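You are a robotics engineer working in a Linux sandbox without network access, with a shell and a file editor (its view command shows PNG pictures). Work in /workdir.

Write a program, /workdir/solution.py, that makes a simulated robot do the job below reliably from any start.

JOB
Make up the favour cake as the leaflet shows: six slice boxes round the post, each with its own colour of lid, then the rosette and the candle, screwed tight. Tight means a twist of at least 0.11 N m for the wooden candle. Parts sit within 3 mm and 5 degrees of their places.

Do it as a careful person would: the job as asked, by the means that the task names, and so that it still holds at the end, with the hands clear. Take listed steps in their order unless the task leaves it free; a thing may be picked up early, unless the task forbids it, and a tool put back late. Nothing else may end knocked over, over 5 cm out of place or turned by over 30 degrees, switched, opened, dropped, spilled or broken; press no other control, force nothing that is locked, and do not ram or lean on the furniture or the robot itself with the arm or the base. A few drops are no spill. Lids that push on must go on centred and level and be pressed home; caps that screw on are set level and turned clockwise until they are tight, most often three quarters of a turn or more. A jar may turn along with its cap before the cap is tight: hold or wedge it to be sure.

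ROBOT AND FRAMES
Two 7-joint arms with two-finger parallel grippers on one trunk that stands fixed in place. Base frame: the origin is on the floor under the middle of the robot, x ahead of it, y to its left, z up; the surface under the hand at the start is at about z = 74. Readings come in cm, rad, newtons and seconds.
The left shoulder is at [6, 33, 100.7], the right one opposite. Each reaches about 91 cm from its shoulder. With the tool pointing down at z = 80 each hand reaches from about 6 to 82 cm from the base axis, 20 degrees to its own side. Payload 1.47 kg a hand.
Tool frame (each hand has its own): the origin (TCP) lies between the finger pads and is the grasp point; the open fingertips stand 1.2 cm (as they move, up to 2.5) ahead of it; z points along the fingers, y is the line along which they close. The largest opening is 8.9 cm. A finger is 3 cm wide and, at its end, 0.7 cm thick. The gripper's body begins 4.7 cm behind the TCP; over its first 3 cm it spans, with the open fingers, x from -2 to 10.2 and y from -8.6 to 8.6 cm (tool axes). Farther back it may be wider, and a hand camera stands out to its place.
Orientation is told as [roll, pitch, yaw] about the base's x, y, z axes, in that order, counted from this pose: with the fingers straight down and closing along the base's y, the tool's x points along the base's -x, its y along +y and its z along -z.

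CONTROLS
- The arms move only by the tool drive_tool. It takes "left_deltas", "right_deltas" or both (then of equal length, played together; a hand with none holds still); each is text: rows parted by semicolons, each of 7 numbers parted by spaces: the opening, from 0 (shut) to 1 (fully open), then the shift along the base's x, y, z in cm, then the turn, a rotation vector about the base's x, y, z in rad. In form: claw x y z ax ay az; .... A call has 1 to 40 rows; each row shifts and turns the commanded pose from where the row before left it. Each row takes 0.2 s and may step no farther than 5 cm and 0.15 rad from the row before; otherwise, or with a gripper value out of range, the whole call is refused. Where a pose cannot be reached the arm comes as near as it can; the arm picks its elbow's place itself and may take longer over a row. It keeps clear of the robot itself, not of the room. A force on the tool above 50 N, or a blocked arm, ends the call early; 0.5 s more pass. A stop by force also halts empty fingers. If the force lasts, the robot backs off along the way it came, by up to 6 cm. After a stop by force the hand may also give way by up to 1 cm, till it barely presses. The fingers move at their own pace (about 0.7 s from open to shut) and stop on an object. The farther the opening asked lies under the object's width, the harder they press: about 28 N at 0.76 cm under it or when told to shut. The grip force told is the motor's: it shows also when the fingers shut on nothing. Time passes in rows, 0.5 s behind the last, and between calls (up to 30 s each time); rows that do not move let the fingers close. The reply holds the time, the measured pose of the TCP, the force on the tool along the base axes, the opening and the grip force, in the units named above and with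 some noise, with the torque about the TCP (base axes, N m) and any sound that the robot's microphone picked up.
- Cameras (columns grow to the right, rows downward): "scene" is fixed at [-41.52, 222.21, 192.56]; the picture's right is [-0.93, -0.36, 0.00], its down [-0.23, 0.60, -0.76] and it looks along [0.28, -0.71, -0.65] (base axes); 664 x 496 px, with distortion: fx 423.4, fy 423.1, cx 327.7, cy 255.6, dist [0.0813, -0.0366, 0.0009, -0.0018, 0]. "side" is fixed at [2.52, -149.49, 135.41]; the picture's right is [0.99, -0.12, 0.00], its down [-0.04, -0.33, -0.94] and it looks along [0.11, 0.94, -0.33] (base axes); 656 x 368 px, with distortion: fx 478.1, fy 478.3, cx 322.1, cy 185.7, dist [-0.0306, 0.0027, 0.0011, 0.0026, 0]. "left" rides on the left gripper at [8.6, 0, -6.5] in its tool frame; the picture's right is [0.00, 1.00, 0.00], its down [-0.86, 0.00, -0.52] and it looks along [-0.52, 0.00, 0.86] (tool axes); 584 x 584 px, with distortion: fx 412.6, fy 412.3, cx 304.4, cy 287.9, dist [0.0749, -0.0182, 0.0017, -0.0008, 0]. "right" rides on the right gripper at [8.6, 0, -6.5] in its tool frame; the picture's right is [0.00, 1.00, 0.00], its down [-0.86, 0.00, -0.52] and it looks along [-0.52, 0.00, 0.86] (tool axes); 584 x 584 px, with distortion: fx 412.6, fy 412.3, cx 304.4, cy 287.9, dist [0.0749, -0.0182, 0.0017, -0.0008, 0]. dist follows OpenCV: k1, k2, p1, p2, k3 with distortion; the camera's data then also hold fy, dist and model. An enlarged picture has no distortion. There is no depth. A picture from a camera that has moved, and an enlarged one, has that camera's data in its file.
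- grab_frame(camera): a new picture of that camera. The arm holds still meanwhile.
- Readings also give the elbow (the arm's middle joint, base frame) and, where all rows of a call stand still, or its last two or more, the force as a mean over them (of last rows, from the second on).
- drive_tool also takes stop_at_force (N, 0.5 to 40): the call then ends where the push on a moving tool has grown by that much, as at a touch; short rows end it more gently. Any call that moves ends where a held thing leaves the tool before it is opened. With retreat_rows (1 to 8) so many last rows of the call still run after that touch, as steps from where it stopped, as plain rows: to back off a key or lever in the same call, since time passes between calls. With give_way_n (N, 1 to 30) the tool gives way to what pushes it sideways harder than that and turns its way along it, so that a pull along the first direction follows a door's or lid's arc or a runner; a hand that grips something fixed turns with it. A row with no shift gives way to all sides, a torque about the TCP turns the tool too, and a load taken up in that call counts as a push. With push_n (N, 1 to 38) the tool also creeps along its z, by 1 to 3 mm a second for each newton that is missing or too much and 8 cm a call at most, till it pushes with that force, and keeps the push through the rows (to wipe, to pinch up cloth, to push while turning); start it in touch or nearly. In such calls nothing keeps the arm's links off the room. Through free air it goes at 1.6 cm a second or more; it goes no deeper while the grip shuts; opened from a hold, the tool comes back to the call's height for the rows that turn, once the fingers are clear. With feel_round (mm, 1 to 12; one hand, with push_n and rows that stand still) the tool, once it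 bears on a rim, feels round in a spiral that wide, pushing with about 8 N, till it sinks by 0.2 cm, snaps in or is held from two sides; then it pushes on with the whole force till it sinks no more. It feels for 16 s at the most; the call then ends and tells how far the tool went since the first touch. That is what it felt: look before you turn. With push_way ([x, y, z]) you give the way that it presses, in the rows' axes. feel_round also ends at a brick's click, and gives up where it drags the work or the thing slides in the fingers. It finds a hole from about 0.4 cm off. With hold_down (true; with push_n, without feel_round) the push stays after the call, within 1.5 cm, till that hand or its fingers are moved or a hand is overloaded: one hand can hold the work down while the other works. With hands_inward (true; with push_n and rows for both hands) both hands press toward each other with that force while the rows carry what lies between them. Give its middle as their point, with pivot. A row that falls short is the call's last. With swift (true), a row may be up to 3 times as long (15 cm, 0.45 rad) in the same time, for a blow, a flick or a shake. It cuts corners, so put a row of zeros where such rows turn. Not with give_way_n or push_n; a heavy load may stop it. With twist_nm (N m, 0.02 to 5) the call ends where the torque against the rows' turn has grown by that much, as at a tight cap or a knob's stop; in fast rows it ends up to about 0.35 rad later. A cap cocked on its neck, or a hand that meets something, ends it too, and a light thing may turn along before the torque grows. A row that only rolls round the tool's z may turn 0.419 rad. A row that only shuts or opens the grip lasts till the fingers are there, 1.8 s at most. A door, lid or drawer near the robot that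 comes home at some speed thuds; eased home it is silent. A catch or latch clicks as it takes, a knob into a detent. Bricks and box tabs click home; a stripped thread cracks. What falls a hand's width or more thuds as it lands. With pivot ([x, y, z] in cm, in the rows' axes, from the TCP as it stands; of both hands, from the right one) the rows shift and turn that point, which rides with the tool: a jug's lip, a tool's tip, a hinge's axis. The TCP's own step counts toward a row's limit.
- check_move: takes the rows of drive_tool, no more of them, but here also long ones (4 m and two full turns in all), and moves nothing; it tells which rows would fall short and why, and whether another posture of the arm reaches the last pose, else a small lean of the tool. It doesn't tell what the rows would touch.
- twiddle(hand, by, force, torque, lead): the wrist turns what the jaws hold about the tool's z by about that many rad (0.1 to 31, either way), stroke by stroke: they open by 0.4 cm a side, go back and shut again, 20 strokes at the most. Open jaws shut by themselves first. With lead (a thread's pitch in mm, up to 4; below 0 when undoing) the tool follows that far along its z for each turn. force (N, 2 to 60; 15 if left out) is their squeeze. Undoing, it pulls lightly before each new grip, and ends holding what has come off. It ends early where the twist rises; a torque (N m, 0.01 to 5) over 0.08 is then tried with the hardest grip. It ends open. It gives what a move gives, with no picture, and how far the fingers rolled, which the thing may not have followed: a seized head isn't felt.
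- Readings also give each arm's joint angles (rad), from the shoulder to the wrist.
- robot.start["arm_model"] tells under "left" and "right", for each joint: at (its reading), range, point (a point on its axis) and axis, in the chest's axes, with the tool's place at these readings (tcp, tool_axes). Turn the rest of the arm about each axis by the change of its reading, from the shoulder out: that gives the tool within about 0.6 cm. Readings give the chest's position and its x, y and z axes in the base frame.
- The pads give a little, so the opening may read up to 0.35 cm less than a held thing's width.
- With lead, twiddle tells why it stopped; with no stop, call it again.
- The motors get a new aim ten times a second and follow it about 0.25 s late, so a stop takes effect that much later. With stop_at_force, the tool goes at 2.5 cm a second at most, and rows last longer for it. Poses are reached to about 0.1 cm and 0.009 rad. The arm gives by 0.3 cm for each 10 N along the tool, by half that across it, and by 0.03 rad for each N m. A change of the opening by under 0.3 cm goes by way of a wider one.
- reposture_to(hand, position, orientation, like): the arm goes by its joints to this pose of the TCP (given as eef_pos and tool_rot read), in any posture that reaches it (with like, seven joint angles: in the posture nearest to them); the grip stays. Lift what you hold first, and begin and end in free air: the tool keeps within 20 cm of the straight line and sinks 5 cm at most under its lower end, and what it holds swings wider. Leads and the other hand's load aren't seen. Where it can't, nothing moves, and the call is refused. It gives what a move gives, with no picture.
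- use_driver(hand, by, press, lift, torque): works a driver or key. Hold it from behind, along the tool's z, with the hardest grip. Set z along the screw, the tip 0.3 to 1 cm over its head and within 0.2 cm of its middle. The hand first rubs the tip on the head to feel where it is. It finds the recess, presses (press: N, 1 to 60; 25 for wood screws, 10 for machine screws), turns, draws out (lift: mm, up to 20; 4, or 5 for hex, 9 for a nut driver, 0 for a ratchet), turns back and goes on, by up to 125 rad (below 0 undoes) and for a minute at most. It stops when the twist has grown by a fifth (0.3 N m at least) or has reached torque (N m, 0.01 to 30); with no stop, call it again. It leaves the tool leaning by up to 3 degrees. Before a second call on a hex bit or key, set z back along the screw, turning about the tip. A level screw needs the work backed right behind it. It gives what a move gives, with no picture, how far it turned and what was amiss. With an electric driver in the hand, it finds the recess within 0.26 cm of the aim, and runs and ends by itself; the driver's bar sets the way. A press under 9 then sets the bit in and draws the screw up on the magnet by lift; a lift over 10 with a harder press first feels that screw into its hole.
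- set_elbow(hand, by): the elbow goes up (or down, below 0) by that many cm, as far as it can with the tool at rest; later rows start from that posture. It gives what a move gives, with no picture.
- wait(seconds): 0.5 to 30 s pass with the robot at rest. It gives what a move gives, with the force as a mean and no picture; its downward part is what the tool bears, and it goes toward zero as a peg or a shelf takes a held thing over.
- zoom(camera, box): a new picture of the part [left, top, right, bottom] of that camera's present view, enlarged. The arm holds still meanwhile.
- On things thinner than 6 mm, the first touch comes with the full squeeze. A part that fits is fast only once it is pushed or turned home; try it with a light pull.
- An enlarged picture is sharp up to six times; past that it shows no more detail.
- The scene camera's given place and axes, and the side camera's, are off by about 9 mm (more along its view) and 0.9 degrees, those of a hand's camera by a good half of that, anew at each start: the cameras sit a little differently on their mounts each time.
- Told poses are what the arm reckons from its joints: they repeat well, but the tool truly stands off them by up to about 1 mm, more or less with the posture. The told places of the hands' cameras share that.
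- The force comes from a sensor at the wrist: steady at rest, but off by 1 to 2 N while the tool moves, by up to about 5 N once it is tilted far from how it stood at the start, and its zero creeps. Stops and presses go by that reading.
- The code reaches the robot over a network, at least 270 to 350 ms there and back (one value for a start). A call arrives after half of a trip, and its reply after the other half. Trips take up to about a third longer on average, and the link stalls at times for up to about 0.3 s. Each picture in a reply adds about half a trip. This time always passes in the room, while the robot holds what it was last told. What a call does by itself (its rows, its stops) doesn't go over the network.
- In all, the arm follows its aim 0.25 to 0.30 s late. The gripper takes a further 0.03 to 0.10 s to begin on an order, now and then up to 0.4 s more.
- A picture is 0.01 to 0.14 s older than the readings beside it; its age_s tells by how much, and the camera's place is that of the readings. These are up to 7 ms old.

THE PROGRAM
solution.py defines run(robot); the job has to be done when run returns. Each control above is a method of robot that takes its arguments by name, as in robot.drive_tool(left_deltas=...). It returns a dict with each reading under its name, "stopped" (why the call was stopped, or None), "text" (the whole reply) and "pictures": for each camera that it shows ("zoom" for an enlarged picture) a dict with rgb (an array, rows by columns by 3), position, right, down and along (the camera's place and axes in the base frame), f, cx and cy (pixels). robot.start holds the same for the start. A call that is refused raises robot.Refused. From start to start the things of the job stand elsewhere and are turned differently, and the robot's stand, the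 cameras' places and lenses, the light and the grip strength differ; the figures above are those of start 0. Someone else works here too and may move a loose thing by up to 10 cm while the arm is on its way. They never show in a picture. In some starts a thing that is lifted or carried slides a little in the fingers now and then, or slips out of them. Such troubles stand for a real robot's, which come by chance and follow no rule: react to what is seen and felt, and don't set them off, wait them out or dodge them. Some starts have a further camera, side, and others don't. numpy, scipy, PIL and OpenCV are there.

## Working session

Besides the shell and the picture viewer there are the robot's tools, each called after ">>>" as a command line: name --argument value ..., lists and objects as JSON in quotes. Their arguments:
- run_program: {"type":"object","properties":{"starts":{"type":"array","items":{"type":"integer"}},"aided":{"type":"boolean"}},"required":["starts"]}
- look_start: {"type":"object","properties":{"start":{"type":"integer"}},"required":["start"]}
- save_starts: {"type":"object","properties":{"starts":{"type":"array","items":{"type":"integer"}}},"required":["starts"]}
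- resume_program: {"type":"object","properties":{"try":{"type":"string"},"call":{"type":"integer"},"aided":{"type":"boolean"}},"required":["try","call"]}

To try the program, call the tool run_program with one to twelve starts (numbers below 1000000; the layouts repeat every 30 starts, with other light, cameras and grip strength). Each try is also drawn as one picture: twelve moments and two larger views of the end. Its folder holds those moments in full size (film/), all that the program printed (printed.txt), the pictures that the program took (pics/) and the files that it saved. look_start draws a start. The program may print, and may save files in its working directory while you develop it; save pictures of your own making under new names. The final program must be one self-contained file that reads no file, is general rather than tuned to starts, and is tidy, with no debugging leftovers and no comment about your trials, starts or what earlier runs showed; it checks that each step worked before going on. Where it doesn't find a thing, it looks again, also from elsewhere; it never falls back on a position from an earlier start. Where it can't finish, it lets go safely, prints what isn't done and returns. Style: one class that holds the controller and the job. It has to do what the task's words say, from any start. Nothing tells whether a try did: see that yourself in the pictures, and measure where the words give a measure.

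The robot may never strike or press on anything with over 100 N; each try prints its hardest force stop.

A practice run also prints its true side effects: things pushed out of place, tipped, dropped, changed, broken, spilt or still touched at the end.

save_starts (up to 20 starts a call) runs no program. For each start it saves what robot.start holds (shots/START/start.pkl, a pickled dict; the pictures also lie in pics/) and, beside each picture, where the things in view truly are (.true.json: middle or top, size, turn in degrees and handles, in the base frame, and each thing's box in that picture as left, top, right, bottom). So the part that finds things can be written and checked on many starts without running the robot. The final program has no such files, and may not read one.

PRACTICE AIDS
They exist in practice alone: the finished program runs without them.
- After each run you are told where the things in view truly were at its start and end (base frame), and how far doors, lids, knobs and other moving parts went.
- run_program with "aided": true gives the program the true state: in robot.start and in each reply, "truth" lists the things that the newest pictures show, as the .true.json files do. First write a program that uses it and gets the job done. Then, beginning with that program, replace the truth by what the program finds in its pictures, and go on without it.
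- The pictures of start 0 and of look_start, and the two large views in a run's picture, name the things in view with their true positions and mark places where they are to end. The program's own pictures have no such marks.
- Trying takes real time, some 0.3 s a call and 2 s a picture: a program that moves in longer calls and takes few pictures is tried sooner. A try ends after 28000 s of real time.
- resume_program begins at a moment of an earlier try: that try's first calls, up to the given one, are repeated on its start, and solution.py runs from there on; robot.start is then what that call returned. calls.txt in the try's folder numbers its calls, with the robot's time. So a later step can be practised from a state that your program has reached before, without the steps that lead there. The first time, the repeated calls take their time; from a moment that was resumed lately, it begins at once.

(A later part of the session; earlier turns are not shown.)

View /workdir/view/sheet0.jpg

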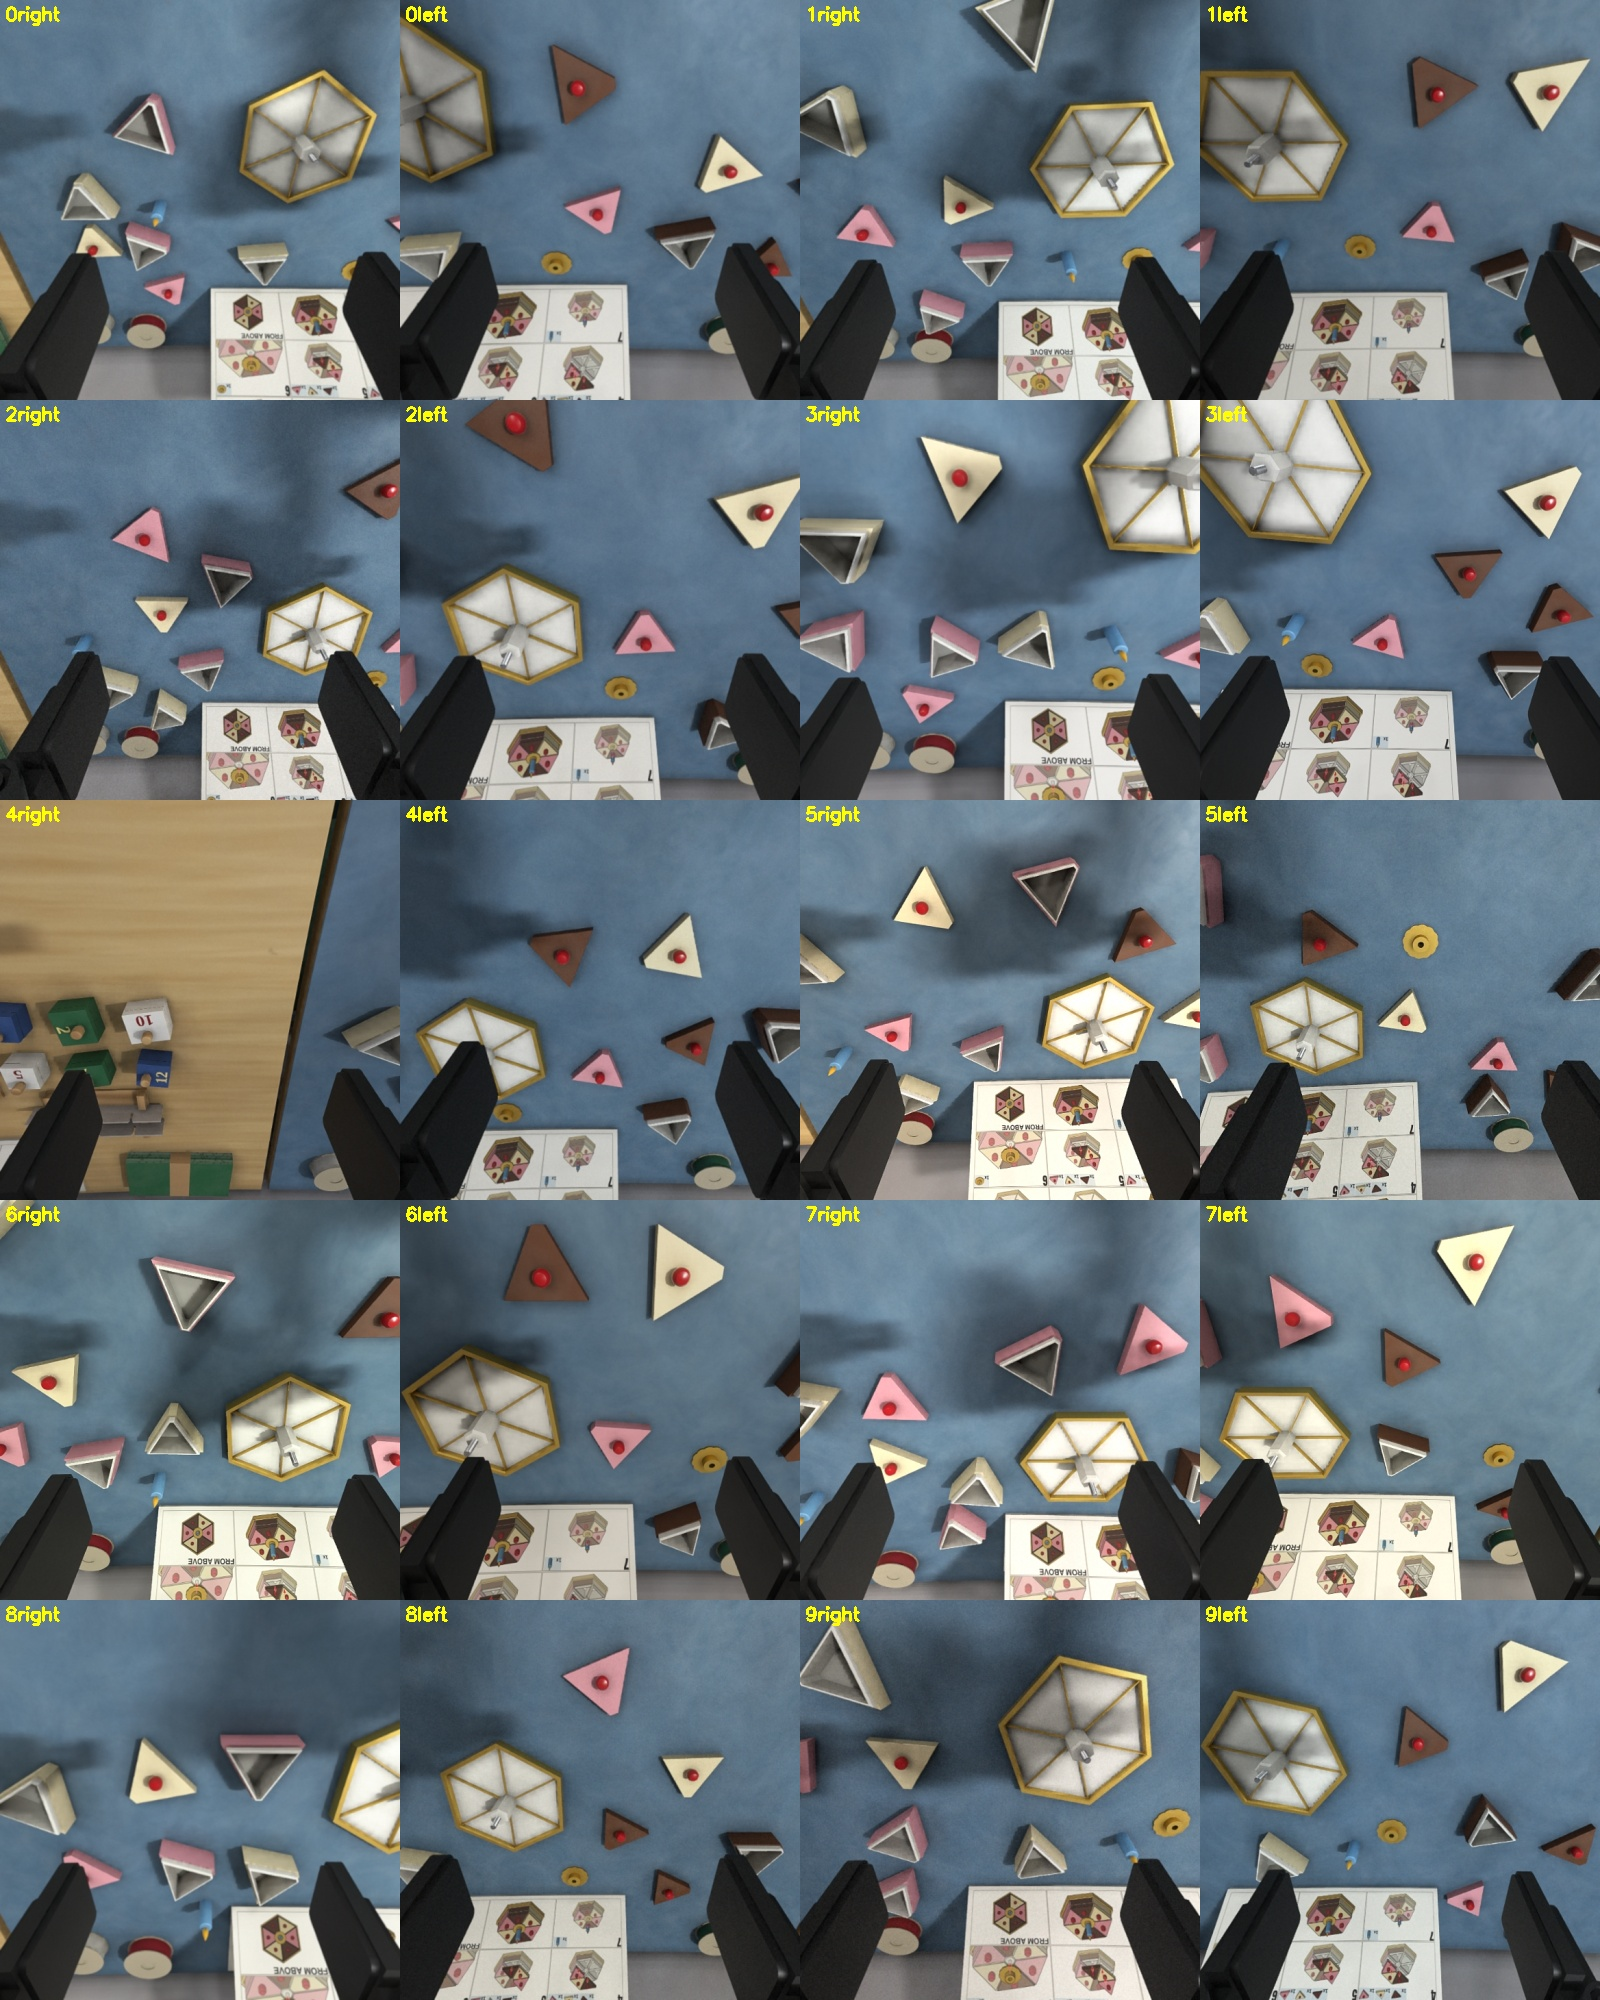

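View /workdir/view/sheet1.jpg

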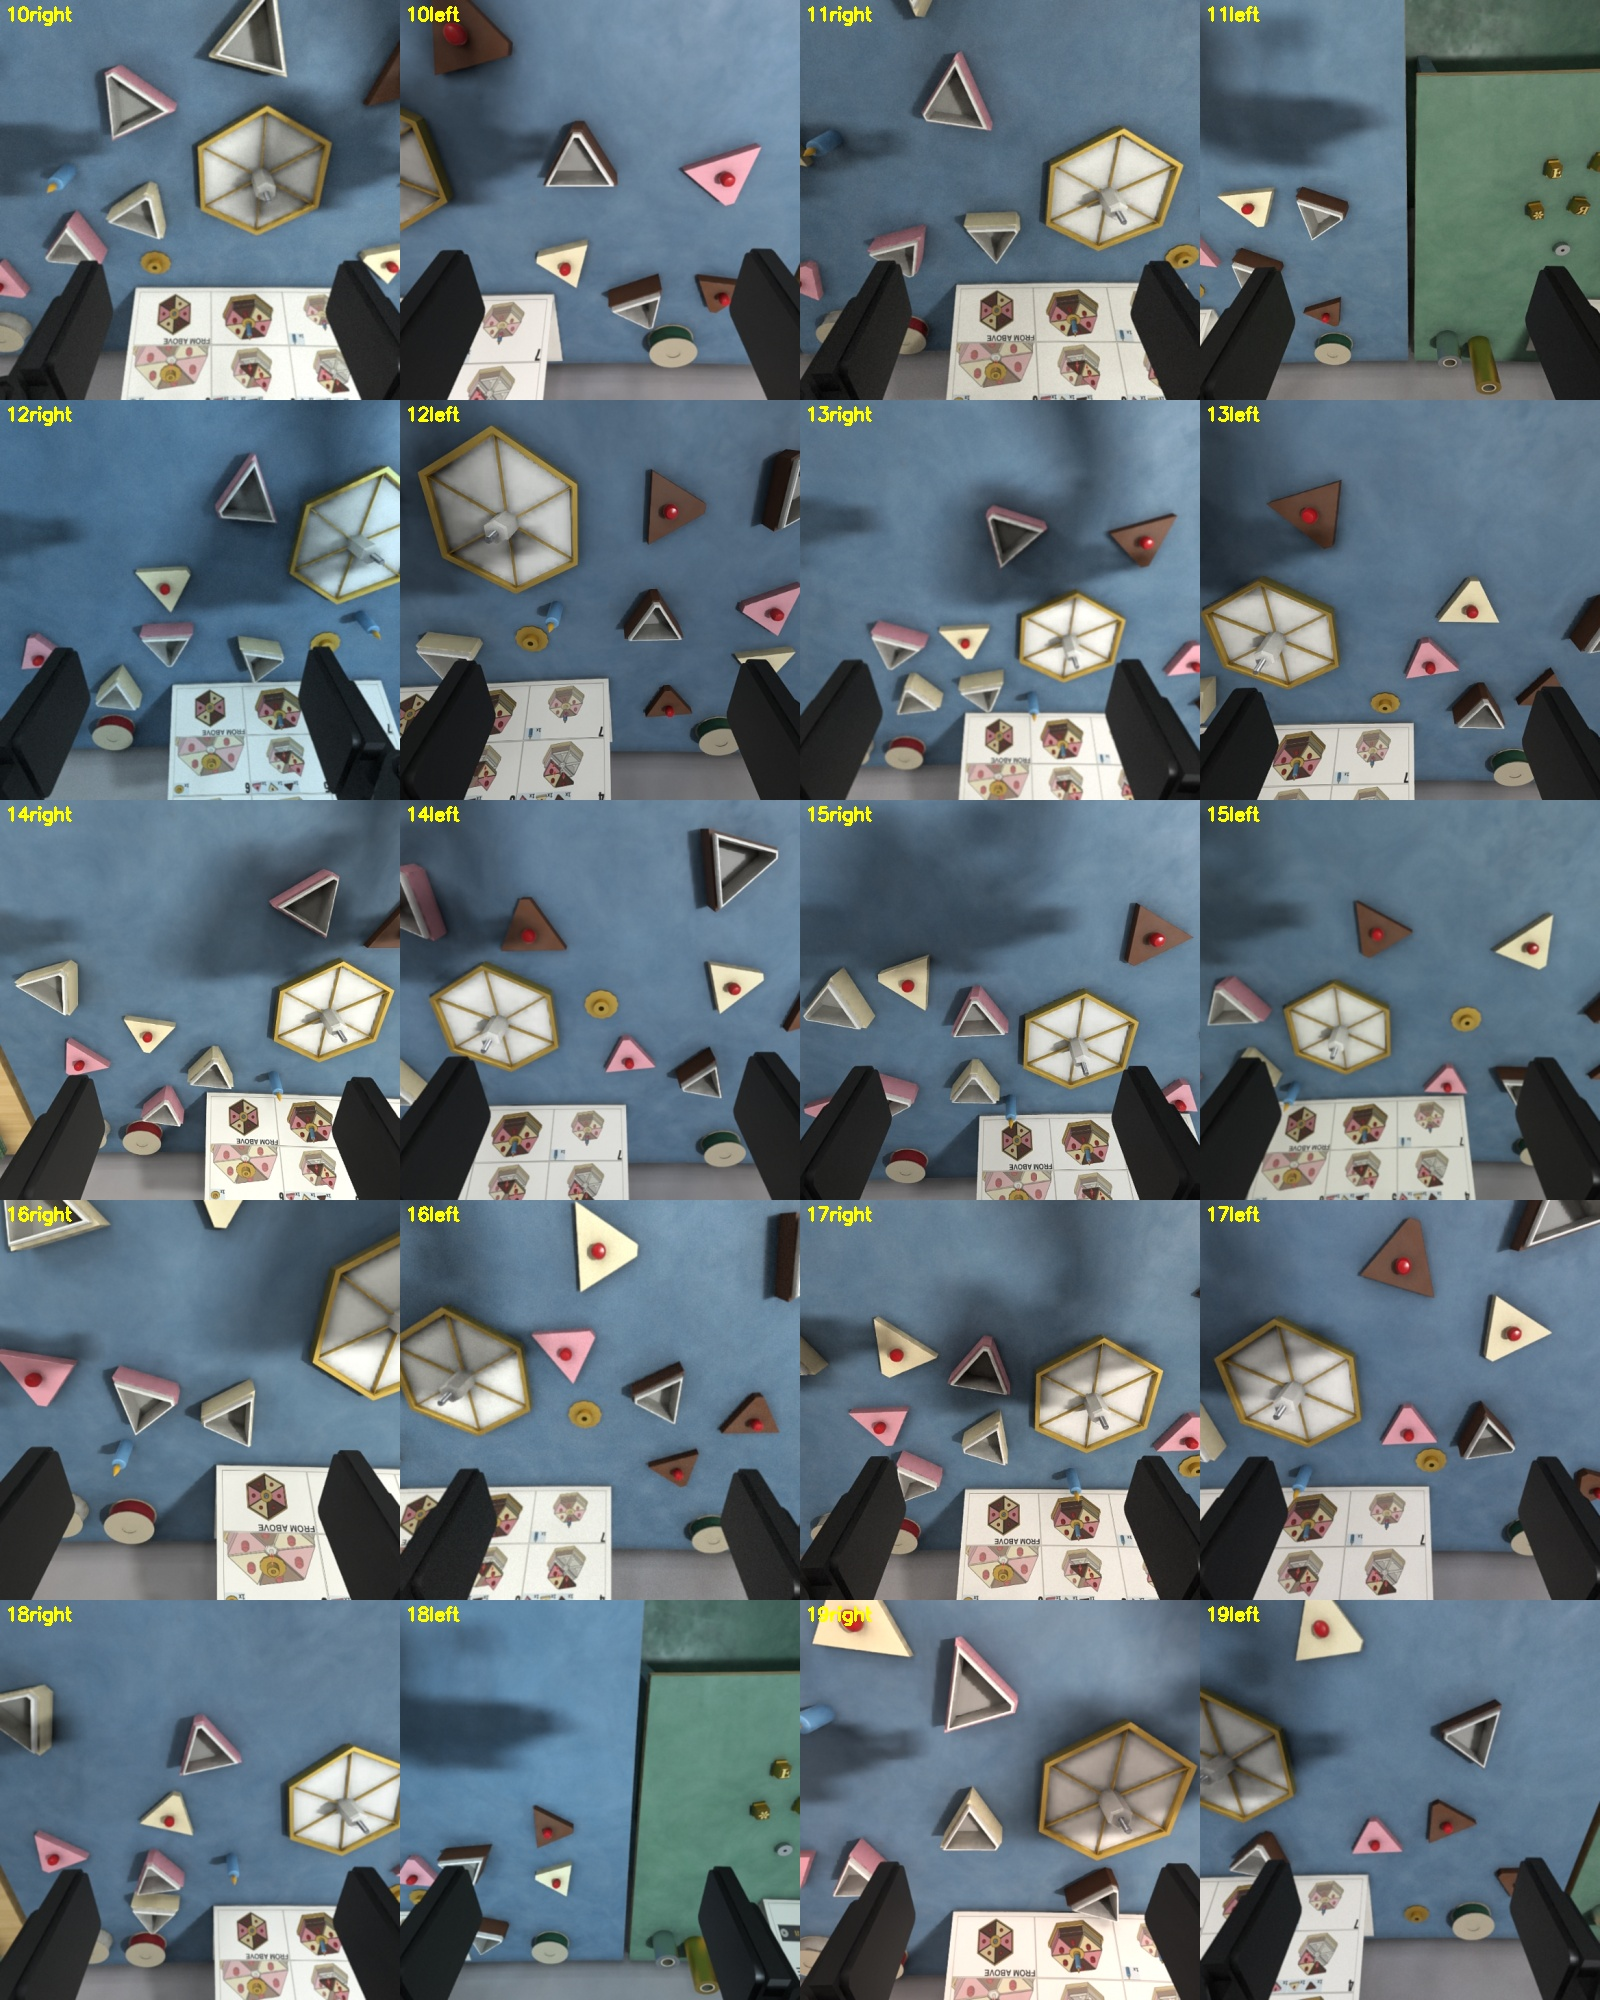

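```bash
cd /workdir; cat > solution.py <<'E'
import numpy as np, cv2, pickle
from scipy.spatial.transform import Rotation as Rot
R0=np.diag([-1.,1,-1])
def run(robot):
    st={'r':robot.start}
    def pose(h):
        r=st['r']; return np.array(r[h+'_eef_pos']), Rot.from_euler('xyz',r[h+'_tool_rot'])
    def go(h,p,rpy,claw=1):
        p0,r0=pose(h); d=np.array(p)-p0; a=(Rot.from_euler('xyz',rpy)*r0.inv()).as_rotvec()
        n=int(max(np.linalg.norm(d)/4.5,np.linalg.norm(a)/0.14))+1
        rows='; '.join(['%.3f %.3f %.3f %.3f %.4f %.4f %.4f'%(claw,*(d/n),*(a/n))]*n)
        st['r']=robot.drive_tool(**{h+'_deltas':rows}); print(st['r']['text'],list(st['r'].get('pictures',{})))
    go('left',[40,40,105],[0,0,0])
    go('right',[62,-3,100],[0,-0.5,0])
    r=robot.grab_frame(camera='right'); print(r['text'])
    for box in ([60,60,300,300],[280,60,520,300],[60,240,300,480],[280,240,520,480]):
        r=robot.zoom(camera='right',box=box); p=r['pictures']['zoom']; print({k:(v if k!='rgb' else v.shape) for k,v in p.items()})
    r=robot.zoom(camera='side',box=[480,100,620,240])
    go('right',[42,-13,92],[0,0,0])
    r=robot.grab_frame(camera='right')
    go('right',[41.5,-36,88],[0,0,0])
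    r=robot.grab_frame(camera='right')
E
```

```text
(no output)
```

>>> run_program --starts '[0]' --aided true

```text
start 0: the program ran to its end; ended at 16 s after 12 calls; force stops 0; side effects: none; picture: runs/003_start0/film.png
truly, at the start (base frame, cm): cake board middle [45.7, -13.1, 78.0], turned -35.0 degrees; pink slice box middle [64.9, -38.5, 76.2], turned -86.0 degrees; pink slice lid middle [62.1, 9.8, 75.6], turned -160.0 degrees; cream slice box middle [54.2, -47.9, 76.2], turned 0.0 degrees; cream slice lid middle [54.7, 27.1, 75.6], turned 141.0 degrees; brown slice box middle [67.2, 23.7, 76.2], turned -167.0 degrees; brown slice lid middle [72.4, 37.7, 75.6], turned 122.0 degrees; pink slice box middle [41.5, -35.9, 76.2], turned -19.0 degrees; pink slice lid middle [78.7, -36.0, 75.6], turned -161.0 degrees; cream slice box middle [69.8, -17.3, 76.2], turned -174.0 degrees; cream slice lid middle [64.6, -49.3, 75.6], turned 2.0 degrees; brown slice box middle [56.2, 44.0, 76.2], turned -37.0 degrees; brown slice lid middle [42.9, 8.5, 75.6], turned -86.0 degrees; gold rosette middle [73.1, 1.8, 74.7], turned -102.0 degrees; wooden candle middle [57.1, -36.2, 77.3], turned -76.0 degrees
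truly, at the end (base frame, cm): cake board middle [45.7, -13.1, 78.0], turned -35.0 degrees; pink slice box middle [64.9, -38.5, 76.2], turned -86.0 degrees; pink slice lid middle [62.1, 9.8, 75.6], turned -160.0 degrees; cream slice box middle [54.2, -47.9, 76.2], turned 0.0 degrees; cream slice lid middle [54.7, 27.1, 75.6], turned 141.0 degrees; brown slice box middle [67.2, 23.7, 76.2], turned -167.0 degrees; brown slice lid middle [72.4, 37.7, 75.6], turned 122.0 degrees; pink slice box middle [41.5, -35.9, 76.2], turned -19.0 degrees; pink slice lid middle [78.7, -36.0, 75.6], turned -161.0 degrees; cream slice box middle [69.8, -17.3, 76.2], turned -174.0 degrees; cream slice lid middle [64.6, -49.3, 75.6], turned 2.0 degrees; brown slice box middle [56.2, 44.0, 76.2], turned -37.0 degrees; brown slice lid middle [42.9, 8.5, 75.6], turned -86.0 degrees; gold rosette middle [73.1, 1.8, 74.7], turned -102.0 degrees; wooden candle middle [57.1, -36.2, 77.3], turned -76.0 degrees
, 1.    , 0.0044]), 'down': array([ 0.5046, -0.0051,  0.8634]), 'along': array([ 0.8634, -0.    , -0.5046]), 'f': 1020.2, 'cx': 592.0, 'cy': 554.0, 'age_s': 0.048, 'rgb': (584, 584, 3)}
{'position': array([ 51.35,  -3.19, 101.67]), 'right': array([0.0026, 1.    , 0.0043]), 'down': array([ 0.5046, -0.005 ,  0.8634]), 'along': array([ 0.8634, -0.    , -0.5046]), 'f': 1019.4, 'cx': 60.2, 'cy': 553.7, 'age_s': 0.035, 'rgb': (584, 584, 3)}
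{'position': array([ 51.35,  -3.19, 101.67]), 'right': array([0.0026, 1.    , 0.0043]), 'down': array([ 0.5046, -0.005 ,  0.8634]), 'along': array([ 0.8634, -0.    , -0.5046]), 'f': 1017.0, 'cx': 591.1, 'cy': 118.1, 'age_s': 0.056, 'rgb': (584, 584, 3)}
{'position': array([ 51.35,  -3.19, 101.67]), 'right': array([0.0026, 1.    , 0.0043]), 'down': array([ 0.5046, -0.0051,  0.8634]), 'along': array([ 0.8634, -0.    , -0.5046]), 'f': 1017.7, 'cx': 60.6, 'cy': 118.0, 'age_s': 0.046, 'rgb': (584, 584, 3)}
time_s: 11.3
left_eef_pos: [39.93, 39.98, 104.99]
left_tool_rot: [0.0, 0.0, 0.0]
left_force: [-0.1, 0.1, 0.1]
left_wrist_torque: [-0.01, 0.0, 0.01]
left_grip_width: 8.88
left_finger_force: 0.0
left_joint angles: [0.525, -0.555, -0.562, 2.225, -0.288, 1.407, -3.06]
left_elbow: [-2.7, 41.29, 127.88]
right_eef_pos: [41.91, -13.05, 91.93]
right_tool_rot: [-0.004, -0.002, 0.0]
right_force: [-0.4, 0.0, 0.4]
right_wrist_torque: [0.0, -0.05, -0.01]
right_grip_width: 8.88
right_finger_force: 0.1
right_joint angles: [1.587, -0.271, -1.031, 2.327, -0.284, 0.977, -2.409]
right_elbow: [10.62, -38.21, 129.68]
right joints allow a turn about the tool's z of: [5.585, -1.222]
chest position: [-0.01, -0.03, 100.71]
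chest axes: [[1.0, 0.0, 0.0001], [0.0, 1.0, 0.0001], [-0.0001, -0.0001, 1.0]] []
time_s: 14.8
left_eef_pos: [39.94, 39.98, 104.99]
left_tool_rot: [0.0, 0.0, 0.0]
left_force: [0.0, 0.3, 0.0]
left_wrist_torque: [-0.06, 0.01, 0.0]
left_grip_width: 8.88
left_finger_force: 0.1
left_joint angles: [0.525, -0.555, -0.562, 2.225, -0.29, 1.407, -3.06]
left_elbow: [-2.7, 41.29, 127.88]
right_eef_pos: [41.64, -35.79, 87.95]
right_tool_rot: [0.002, 0.0, 0.002]
right_force: [-0.1, 0.1, 0.2]
right_wrist_torque: [-0.01, -0.03, 0.0]
right_grip_width: 8.88
right_finger_force: 0.1
right_joint angles: [1.119, -0.613, -1.154, 2.531, -0.67, 1.004, -2.697]
right_elbow: [3.71, -48.69, 125.9]
right joints allow a turn about the tool's z of: [6.283, -0.698]
chest position: [-0.0, -0.02, 100.71]
chest axes: [[1.0, 0.0, 0.0], [0.0, 1.0, 0.0], [0.0, 0.0, 1.0]] []
```

```bash
cd /workdir; ls runs/003_start0 runs/003_start0/pics; cat runs/003_start0/calls.txt; head -50 runs/003_start0/printed.txt
```

```text
runs/003_start0:
calls.txt
film
film.png
pics
printed.txt
solution.py

runs/003_start0/pics:
000_left.json
000_left.png
000_right.json
000_right.png
000_scene.json
000_scene.png
000_side.json
000_side.png
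004_right.json
004_right.png
005_zoom.json
005_zoom.png
006_zoom.json
006_zoom.png
007_zoom.json
007_zoom.png
008_zoom.json
008_zoom.png
009_zoom.json
009_zoom.png
012_right.json
012_right.png
014_right.json
014_right.png
1 2.4 s drive_tool
2 5.7 s drive_tool
3 6.1 s grab_frame
4 6.7 s zoom
5 7.2 s zoom
6 7.8 s zoom
7 8.5 s zoom
8 9.0 s zoom
9 11.3 s drive_tool
10 11.7 s grab_frame
11 14.8 s drive_tool
12 15.1 s grab_frame
time_s: 2.4
left_eef_pos: [39.9, 40.01, 105.0]
left_tool_rot: [-0.002, 0.0, 0.0]
left_force: [-0.1, 0.1, 0.0]
left_wrist_torque: [-0.02, -0.01, -0.01]
left_grip_width: 8.88
left_finger_force: 0.1
left_joint angles: [0.527, -0.557, -0.564, 2.225, -0.288, 1.408, -3.06]
left_elbow: [-2.7, 41.29, 127.88]
right_eef_pos: [38.1, -26.19, 110.71]
right_tool_rot: [-0.002, -0.002, 0.002]
right_force: [0.2, 0.0, 0.2]
right_wrist_torque: [0.01, 0.03, 0.01]
right_grip_width: 8.88
right_finger_force: 0.1
right_joint angles: [1.3, -0.747, -0.689, 2.077, -0.452, 1.672, -2.436]
right_elbow: [4.7, -50.2, 124.99]
left joints allow a turn about the tool's z of: [1.047, -6.283]
chest position: [-0.0, -0.02, 100.71]
chest axes: [[1.0, 0.0001, 0.0], [-0.0001, 1.0, 0.0], [0.0, 0.0, 1.0]] []
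time_s: 5.7
left_eef_pos: [39.95, 39.98, 104.99]
left_tool_rot: [0.0, 0.0, 0.0]
left_force: [0.0, 0.1, 0.1]
left_wrist_torque: [-0.01, 0.01, 0.01]
left_grip_width: 8.88
left_finger_force: 0.0
left_joint angles: [0.525, -0.555, -0.562, 2.225, -0.288, 1.407, -3.06]
left_elbow: [-2.7, 41.29, 127.88]
right_eef_pos: [62.04, -3.09, 100.09]
right_tool_rot: [0.005, -0.499, -0.004]
right_force: [0.1, 0.0, 0.4]
right_wrist_torque: [0.0, 0.03, 0.0]
right_grip_width: 8.88
right_finger_force: 0.0
right_joint angles: [1.41, 0.408, -0.979, 1.798, 0.141, 0.667, -2.683]
right_elbow: [12.6, -19.5, 126.4]
right joints allow a turn about the tool's z of: [6.283, -0.524]
chest position: [-0.0, -0.02, 100.71]
chest axes: [[1.0, 0.0, 0.0], [0.0, 1.0, 0.0], [0.0, 0.0, 1.0]] []
taken
{'position': array([ 51.35,  -3.19, 101.67]), 'right': array([0.0026, 1.    , 0.0044]), 'down': array([ 0.5046, -0.0051,  0.8634]), 'along': array([ 0.8634, -0.    , -0.5046]), 'f': 1020.2, 'cx': 592.0, 'cy': 554.0, 'age_s': 0.048, 'rgb': (584, 584, 3)}
{'position': array([ 51.35,  -3.19, 101.67]), 'right': array([0.0026, 1.    , 0.0043]), 'down': array([ 0.5046, -0.005 ,  0.8634]), 'along': array([ 0.8634, -0.    , -0.5046]), 'f': 1019.4, 'cx': 60.2, 'cy': 553.7, 'age_s': 0.035, 'rgb': (584, 584, 3)}
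{'position': array([ 51.35,  -3.19, 101.67]), 'right': array([0.0026, 1.    , 0.0043]), 'down': array([ 0.5046, -0.005 ,  0.8634]), 'along': array([ 0.8634, -0.    , -0.5046]), 'f': 1017.0, 'cx': 591.1, 'cy': 118.1, 'age_s': 0.056, 'rgb': (584, 584, 3)}
{'position': array([ 51.35,  -3.19, 101.67]), 'right': array([0.0026, 1.    , 0.0043]), 'down': array([ 0.5046, -0.0051,  0.8634]), 'along': array([ 0.8634, -0.    , -0.5046]), 'f': 1017.7, 'cx': 60.6, 'cy': 118.0, 'age_s': 0.046, 'rgb': (584, 584, 3)}
time_s: 11.3
left_eef_pos: [39.93, 39.98, 104.99]
left_tool_rot: [0.0, 0.0, 0.0]
left_force: [-0.1, 0.1, 0.1]
left_wrist_torque: [-0.01, 0.0, 0.01]
```

```bash
cd /workdir; python3 -c "
import cv2,numpy as np
g=lambda n:cv2.rotate(cv2.imread('runs/003_start0/pics/'+n+'.png'),cv2.ROTATE_180)
cv2.imwrite('view/a.jpg',np.vstack([np.hstack([g('008_zoom'),g('007_zoom')]),np.hstack([g('006_zoom'),g('005_zoom')])]),[1,92])
g=lambda n:cv2.imread('runs/003_start0/pics/'+n+'.png')
cv2.imwrite('view/b.jpg',np.hstack([g('004_right'),g('012_right'),g('014_right')]),[1,92])
"
```

```text
(no output)
```

View /workdir/view/a.jpg

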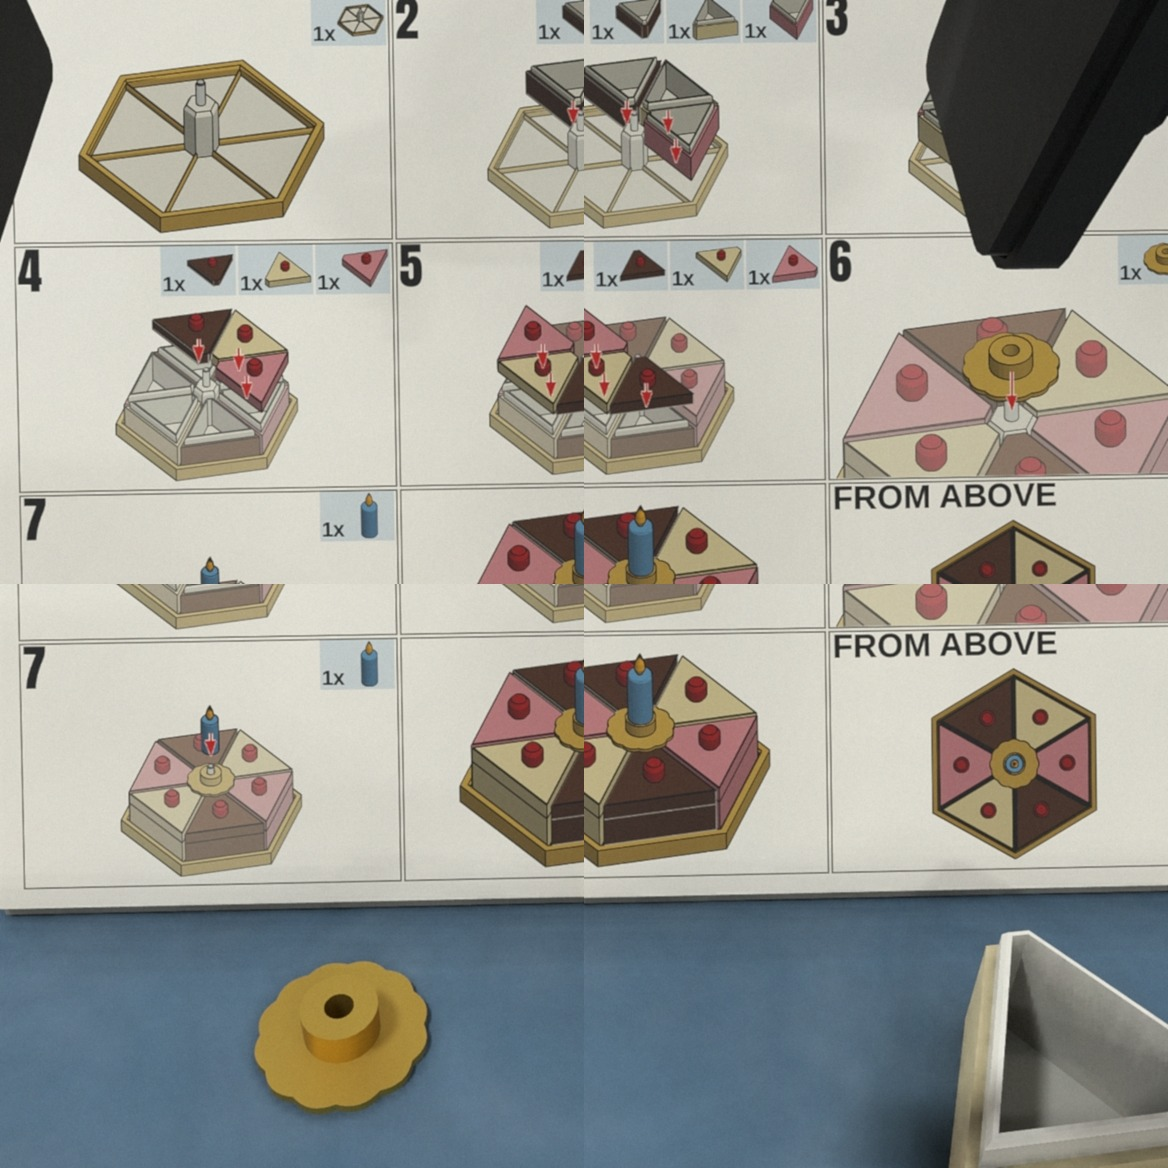

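View /workdir/view/b.jpg

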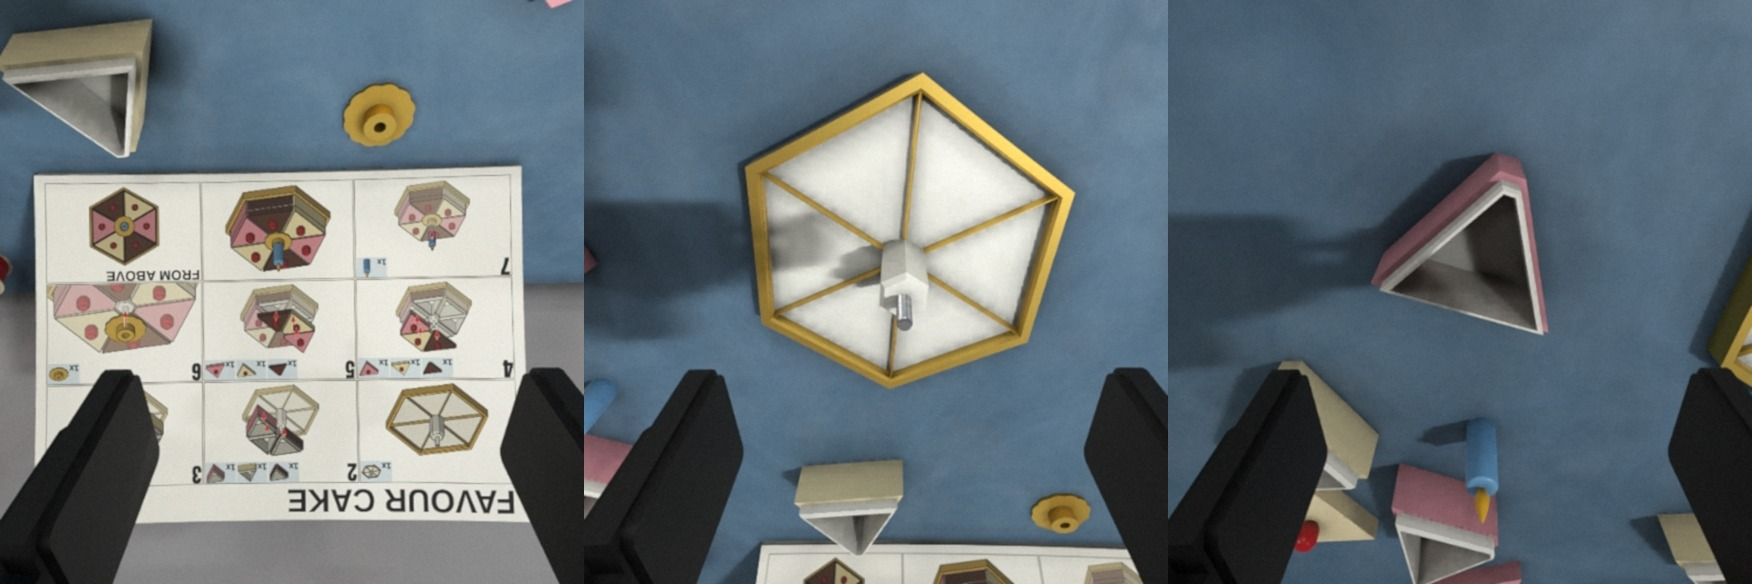

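```bash
cd /workdir; cat > explore_base.py <<'E'
import numpy as np, cv2, pickle
from scipy.spatial.transform import Rotation as Rot
R0=np.diag([-1.,1,-1])
CP=np.array([8.6,0,-6.5]); CR=np.array([[0,1,0],[-0.8563,0,-0.5165],[-0.5165,0,0.8563]]).T
class X:
    def __init__(s,robot):
        s.robot=robot; s.r=robot.start; s.claw={'left':1,'right':1}; s.shots=[]
        s.cmd={h:s.pose(h) for h in('left','right')}
    def pose(s,h):
        return np.array(s.r[h+'_eef_pos']), Rot.from_euler('xyz',s.r[h+'_tool_rot']).as_matrix()@R0
    def rep(s,h,tag=''):
        r=s.r; print(tag,h,r[h+'_eef_pos'],r[h+'_tool_rot'],'F',r[h+'_force'],'T',r[h+'_wrist_torque'],'w',r[h+'_grip_width'],r[h+'_finger_force'],r['stopped'],'cmd',s.cmd[h][0].round(2))
    def go(s,h,p,R,claw=None,step=4.5,hold=2,**kw):
        if claw is not None: s.claw[h]=claw
        if np.shape(R)==(3,): R=Rot.from_euler('xyz',R).as_matrix()@R0
        p0,r0=s.cmd[h]; d=np.array(p)-p0; a=Rot.from_matrix(R@r0.T).as_rotvec()
        n=int(max(np.linalg.norm(d)/step,np.linalg.norm(a)/0.14))+1
        rows=['%.3f %.4f %.4f %.4f %.5f %.5f %.5f'%(s.claw[h],*(d/n),*(a/n))]*n+['%.3f 0 0 0 0 0 0'%s.claw[h]]*hold
        s.r=s.robot.drive_tool(**{h+'_deltas':'; '.join(rows)},**kw)
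        s.cmd[h]=(np.array(p,float),R)
        s.rep(h)
        if s.r['stopped']: s.cmd[h]=s.pose(h)
    def view(s,h,tgt,dist,az,el,claw=None):
        a=np.array([np.cos(az)*np.cos(el),np.sin(az)*np.cos(el),-np.sin(el)]); rt=np.array([-np.sin(az),np.cos(az),0]); dn=np.cross(a,rt)
        R=np.array([rt,dn,a]).T@CR.T; R=Rot.from_matrix(R).as_matrix()
        s.go(h,np.array(tgt)-a*dist-R@CP,R,claw)
    def zoom(s,h,tgt,size,name):
        p,R=s.pose(h); c=(R@CR).T@(np.array(tgt)-p-R@CP); u=304.4+412.6*c[0]/c[2]; v=287.9+412.6*c[1]/c[2]; w=412.6*size/c[2]/2
        box=[int(max(0,u-w)),int(max(0,v-w)),int(min(583,u+w)),int(min(583,v+w))]
        r=s.robot.zoom(camera=h,box=box); s.shots.append(dict(name=name,hand=h,pic=r['pictures']['zoom'],pose=s.pose(h),truth=r.get('truth')))
    def grab(s,h,name):
        r=s.robot.grab_frame(camera=h); s.shots.append(dict(name=name,hand=h,pic=r['pictures'][h],pose=s.pose(h) if h in s.cmd else None,truth=r.get('truth')))
    def save(s): pickle.dump(s.shots,open('shots.pkl','wb'))
E
cat explore_base.py > solution.py; cat >> solution.py <<'E'
def run(robot):
    x=X(robot); D=np.radians
    x.go('left',[35,45,105],[0,0,0.3])
    box=[41.5,-35.9,76.2]; lid=[42.9,8.5,75.6]; board=[45.7,-13.1,76]; candle=[57.1,-36.2,77.3]; ros=[73.1,1.8,74.7]
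    h='right'
    x.view(h,box,24,0,D(88)); x.zoom(h,box,13,'box_top')
    x.view(h,box,24,D(-60),D(55)); x.zoom(h,box,13,'box_a')
    x.view(h,box,22,D(-19),D(25)); x.zoom(h,box,13,'box_side')
    x.view(h,box,26,D(0),D(60))
    x.view(h,candle,26,D(-40),D(35)); x.zoom(h,candle,9,'candle_side')
    x.view(h,candle,24,D(0),D(60)); x.zoom(h,candle,9,'candle_a')
    x.view(h,board,30,D(20),D(88)); x.zoom(h,board,24,'board_top')
    x.view(h,board,30,D(-50),D(60)); x.zoom(h,board,24,'board_a')
    x.view(h,board,30,D(40),D(55)); x.zoom(h,board,24,'board_b')
    x.view(h,board,26,D(25),D(25)); x.zoom(h,board,24,'board_side'); x.zoom(h,[45.7,-13.1,78],10,'post_side'); x.zoom(h,[53.7,-9.4,75],7,'rim_side')
    x.view(h,lid,30,D(30),D(50)); x.zoom(h,lid,12,'lid_a')
    x.view(h,lid,24,D(40),D(88)); x.zoom(h,lid,12,'lid_top')
    x.view(h,lid,24,D(30),D(50))
    x.view(h,lid,22,D(45),D(22)); x.zoom(h,lid,12,'lid_side')
    x.view(h,ros,30,D(20),D(50)); x.zoom(h,ros,8,'ros_a')
    x.view(h,ros,24,D(5),D(30)); x.zoom(h,ros,8,'ros_side')
    x.save()
E
```

```text
(no output)
```

>>> run_program --starts '[0]' --aided true

```text
start 0: the program ran to its end; ended at 58 s after 33 calls; force stops 0; side effects: none; picture: runs/004_start0/film.png
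truly, at the start (base frame, cm): cake board middle [45.7, -13.1, 78.0], turned -35.0 degrees; pink slice box middle [64.9, -38.5, 76.2], turned -86.0 degrees; pink slice lid middle [62.1, 9.8, 75.6], turned -160.0 degrees; cream slice box middle [54.2, -47.9, 76.2], turned 0.0 degrees; cream slice lid middle [54.7, 27.1, 75.6], turned 141.0 degrees; brown slice box middle [67.2, 23.7, 76.2], turned -167.0 degrees; brown slice lid middle [72.4, 37.7, 75.6], turned 122.0 degrees; pink slice box middle [41.5, -35.9, 76.2], turned -19.0 degrees; pink slice lid middle [78.7, -36.0, 75.6], turned -161.0 degrees; cream slice box middle [69.8, -17.3, 76.2], turned -174.0 degrees; cream slice lid middle [64.6, -49.3, 75.6], turned 2.0 degrees; brown slice box middle [56.2, 44.0, 76.2], turned -37.0 degrees; brown slice lid middle [42.9, 8.5, 75.6], turned -86.0 degrees; gold rosette middle [73.1, 1.8, 74.7], turned -102.0 degrees; wooden candle middle [57.1, -36.2, 77.3], turned -76.0 degrees
truly, at the end (base frame, cm): cake board middle [45.7, -13.1, 78.0], turned -35.0 degrees; pink slice box middle [64.9, -38.5, 76.2], turned -86.0 degrees; pink slice lid middle [62.1, 9.8, 75.6], turned -160.0 degrees; cream slice box middle [54.2, -47.9, 76.2], turned 0.0 degrees; cream slice lid middle [54.7, 27.1, 75.6], turned 141.0 degrees; brown slice box middle [67.2, 23.7, 76.2], turned -167.0 degrees; brown slice lid middle [72.4, 37.7, 75.6], turned 122.0 degrees; pink slice box middle [41.5, -35.9, 76.2], turned -19.0 degrees; pink slice lid middle [78.7, -36.0, 75.6], turned -161.0 degrees; cream slice box middle [69.8, -17.3, 76.2], turned -174.0 degrees; cream slice lid middle [64.6, -49.3, 75.6], turned 2.0 degrees; brown slice box middle [56.2, 44.0, 76.2], turned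 -37.0 degrees; brown slice lid middle [42.9, 8.5, 75.6], turned -86.0 degrees; gold rosette middle [73.1, 1.8, 74.7], turned -102.0 degrees; wooden candle middle [57.1, -36.2, 77.3], turned -76.0 degrees; leaflet middle [87.9, -6.5, 87.3], turned -90.0 degrees
 left [34.99, 45.02, 104.96] [0.002, 0.0, 0.3] F [-0.1, 0.0, 0.0] T [-0.01, -0.01, 0.0] w 8.88 0.1 None cmd [ 35.  45. 105.]
 right [45.02, -35.97, 90.3] [0.004, 0.504, 0.0] F [0.2, 0.1, 0.0] T [-0.01, 0.01, 0.01] w 8.88 0.0 None cmd [ 45.02 -35.9   90.32]
 right [39.13, -31.79, 89.96] [0.004, -0.069, -1.047] F [0.2, 0.0, 0.1] T [0.01, 0.03, -0.01] w 8.88 0.0 None cmd [ 39.13 -31.79  89.96]
 right [33.76, -32.78, 85.69] [0.025, -0.518, -0.441] F [0.1, 0.2, 0.5] T [-0.01, 0.04, -0.04] w 8.88 0.1 None cmd [ 32.82 -32.91  84.9 ]
 right [37.88, -35.73, 92.81] [-0.042, 0.087, -0.099] F [0.1, 0.0, -0.1] T [0.02, 0.0, 0.0] w 8.88 0.0 None cmd [ 36.97 -35.9   92.05]
 right [49.84, -29.1, 90.47] [0.007, -0.342, -0.803] F [-0.1, 0.1, 0.5] T [-0.01, 0.01, -0.01] w 8.88 0.1 None cmd [ 48.83 -29.26  89.76]
 right [54.52, -36.04, 92.21] [-0.038, 0.091, -0.1] F [0.1, -0.1, 0.4] T [0.02, 0.0, -0.01] w 8.88 0.1 None cmd [ 53.57 -36.2   91.42]
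 right [49.73, -11.84, 96.8] [-0.099, 0.574, 0.229] F [0.2, 0.0, 0.3] T [0.02, -0.01, 0.0] w 8.88 0.1 None cmd [ 48.81 -11.97  96.12]
 right [42.47, -7.92, 96.03] [-0.037, 0.089, -0.974] F [-0.1, 0.1, 0.3] T [0.0, -0.03, -0.01] w 8.88 0.0 None cmd [41.51 -8.1  95.32]
 right [40.41, -18.21, 95.5] [-0.031, 0.002, 0.599] F [0.6, 0.3, 0.0] T [-0.04, 0.08, -0.01] w 8.88 0.0 None cmd [ 39.43 -18.36  94.67]
 right [35.09, -18.42, 87.13] [0.026, -0.518, 0.325] F [-0.1, 0.2, 0.4] T [-0.03, 0.0, -0.02] w 8.88 0.0 None cmd [ 34.1  -18.51  86.39]
 right [35.46, 3.74, 94.25] [-0.021, -0.087, 0.422] F [0.2, 0.3, 0.3] T [-0.04, 0.02, -0.01] w 8.88 0.0 None cmd [34.43  3.61 93.49]
 right [45.07, 9.84, 90.96] [-0.085, 0.483, 0.562] F [0.2, 0.2, 0.1] T [-0.02, 0.01, 0.0] w 8.88 0.0 None cmd [45.59 10.76 89.72]
 right [37.26, 4.69, 90.13] [-0.003, -0.169, 0.398] F [0.1, 0.4, -0.1] T [-0.05, 0.0, -0.02] w 8.88 0.1 None cmd [37.77  5.54 88.89]
 right [35.54, 0.85, 85.01] [0.075, -0.651, 0.628] F [0.0, 0.1, 0.3] T [-0.03, 0.01, -0.03] w 8.88 0.0 None cmd [36.1   1.7  83.81]
 right [63.3, -2.4, 93.76] [-0.002, -0.169, 0.225] F [0.0, 0.0, 0.1] T [-0.01, -0.01, 0.0] w 8.88 0.0 None cmd [63.91 -1.55 92.59]
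 right [62.52, 0.12, 86.32] [0.042, -0.515, -0.054] F [0.2, 0.2, 0.6] T [-0.03, 0.07, -0.02] w 8.88 0.0 None cmd [63.02  0.92 85.17]
```

```bash
cd /workdir; cat > sheet.py <<'E'
import sys,pickle,cv2,numpy as np
def sheet(ims,out,cols=3,size=None):
    ims=[cv2.resize(i,(size,size),interpolation=cv2.INTER_AREA) if size else i for i in ims]
    while len(ims)%cols: ims.append(np.zeros_like(ims[0]))
    cv2.imwrite(out,np.vstack([np.hstack(ims[i:i+cols]) for i in range(0,len(ims),cols)]),[1,92])
if __name__=='__main__':
    S=pickle.load(open(sys.argv[1],'rb')); names=sys.argv[3:]
    ims=[]
    for s in S:
        if not names or s['name'] in names:
            im=cv2.resize(s['pic']['rgb'][:,:,::-1].copy(),(584,584)); im=cv2.rotate(im,cv2.ROTATE_180); cv2.putText(im,s['name'],(5,20),0,0.6,(0,255,255),1); ims.append(im)
    sheet(ims,sys.argv[2])
E
python3 sheet.py runs/004_start0/shots.pkl view/a.jpg box_top box_a box_side candle_side lid_a lid_top lid_side ros_a ros_side;  python3 sheet.py runs/004_start0/shots.pkl view/b.jpg board_top board_a board_b board_side post_side rim_side
```

```text
(no output)
```

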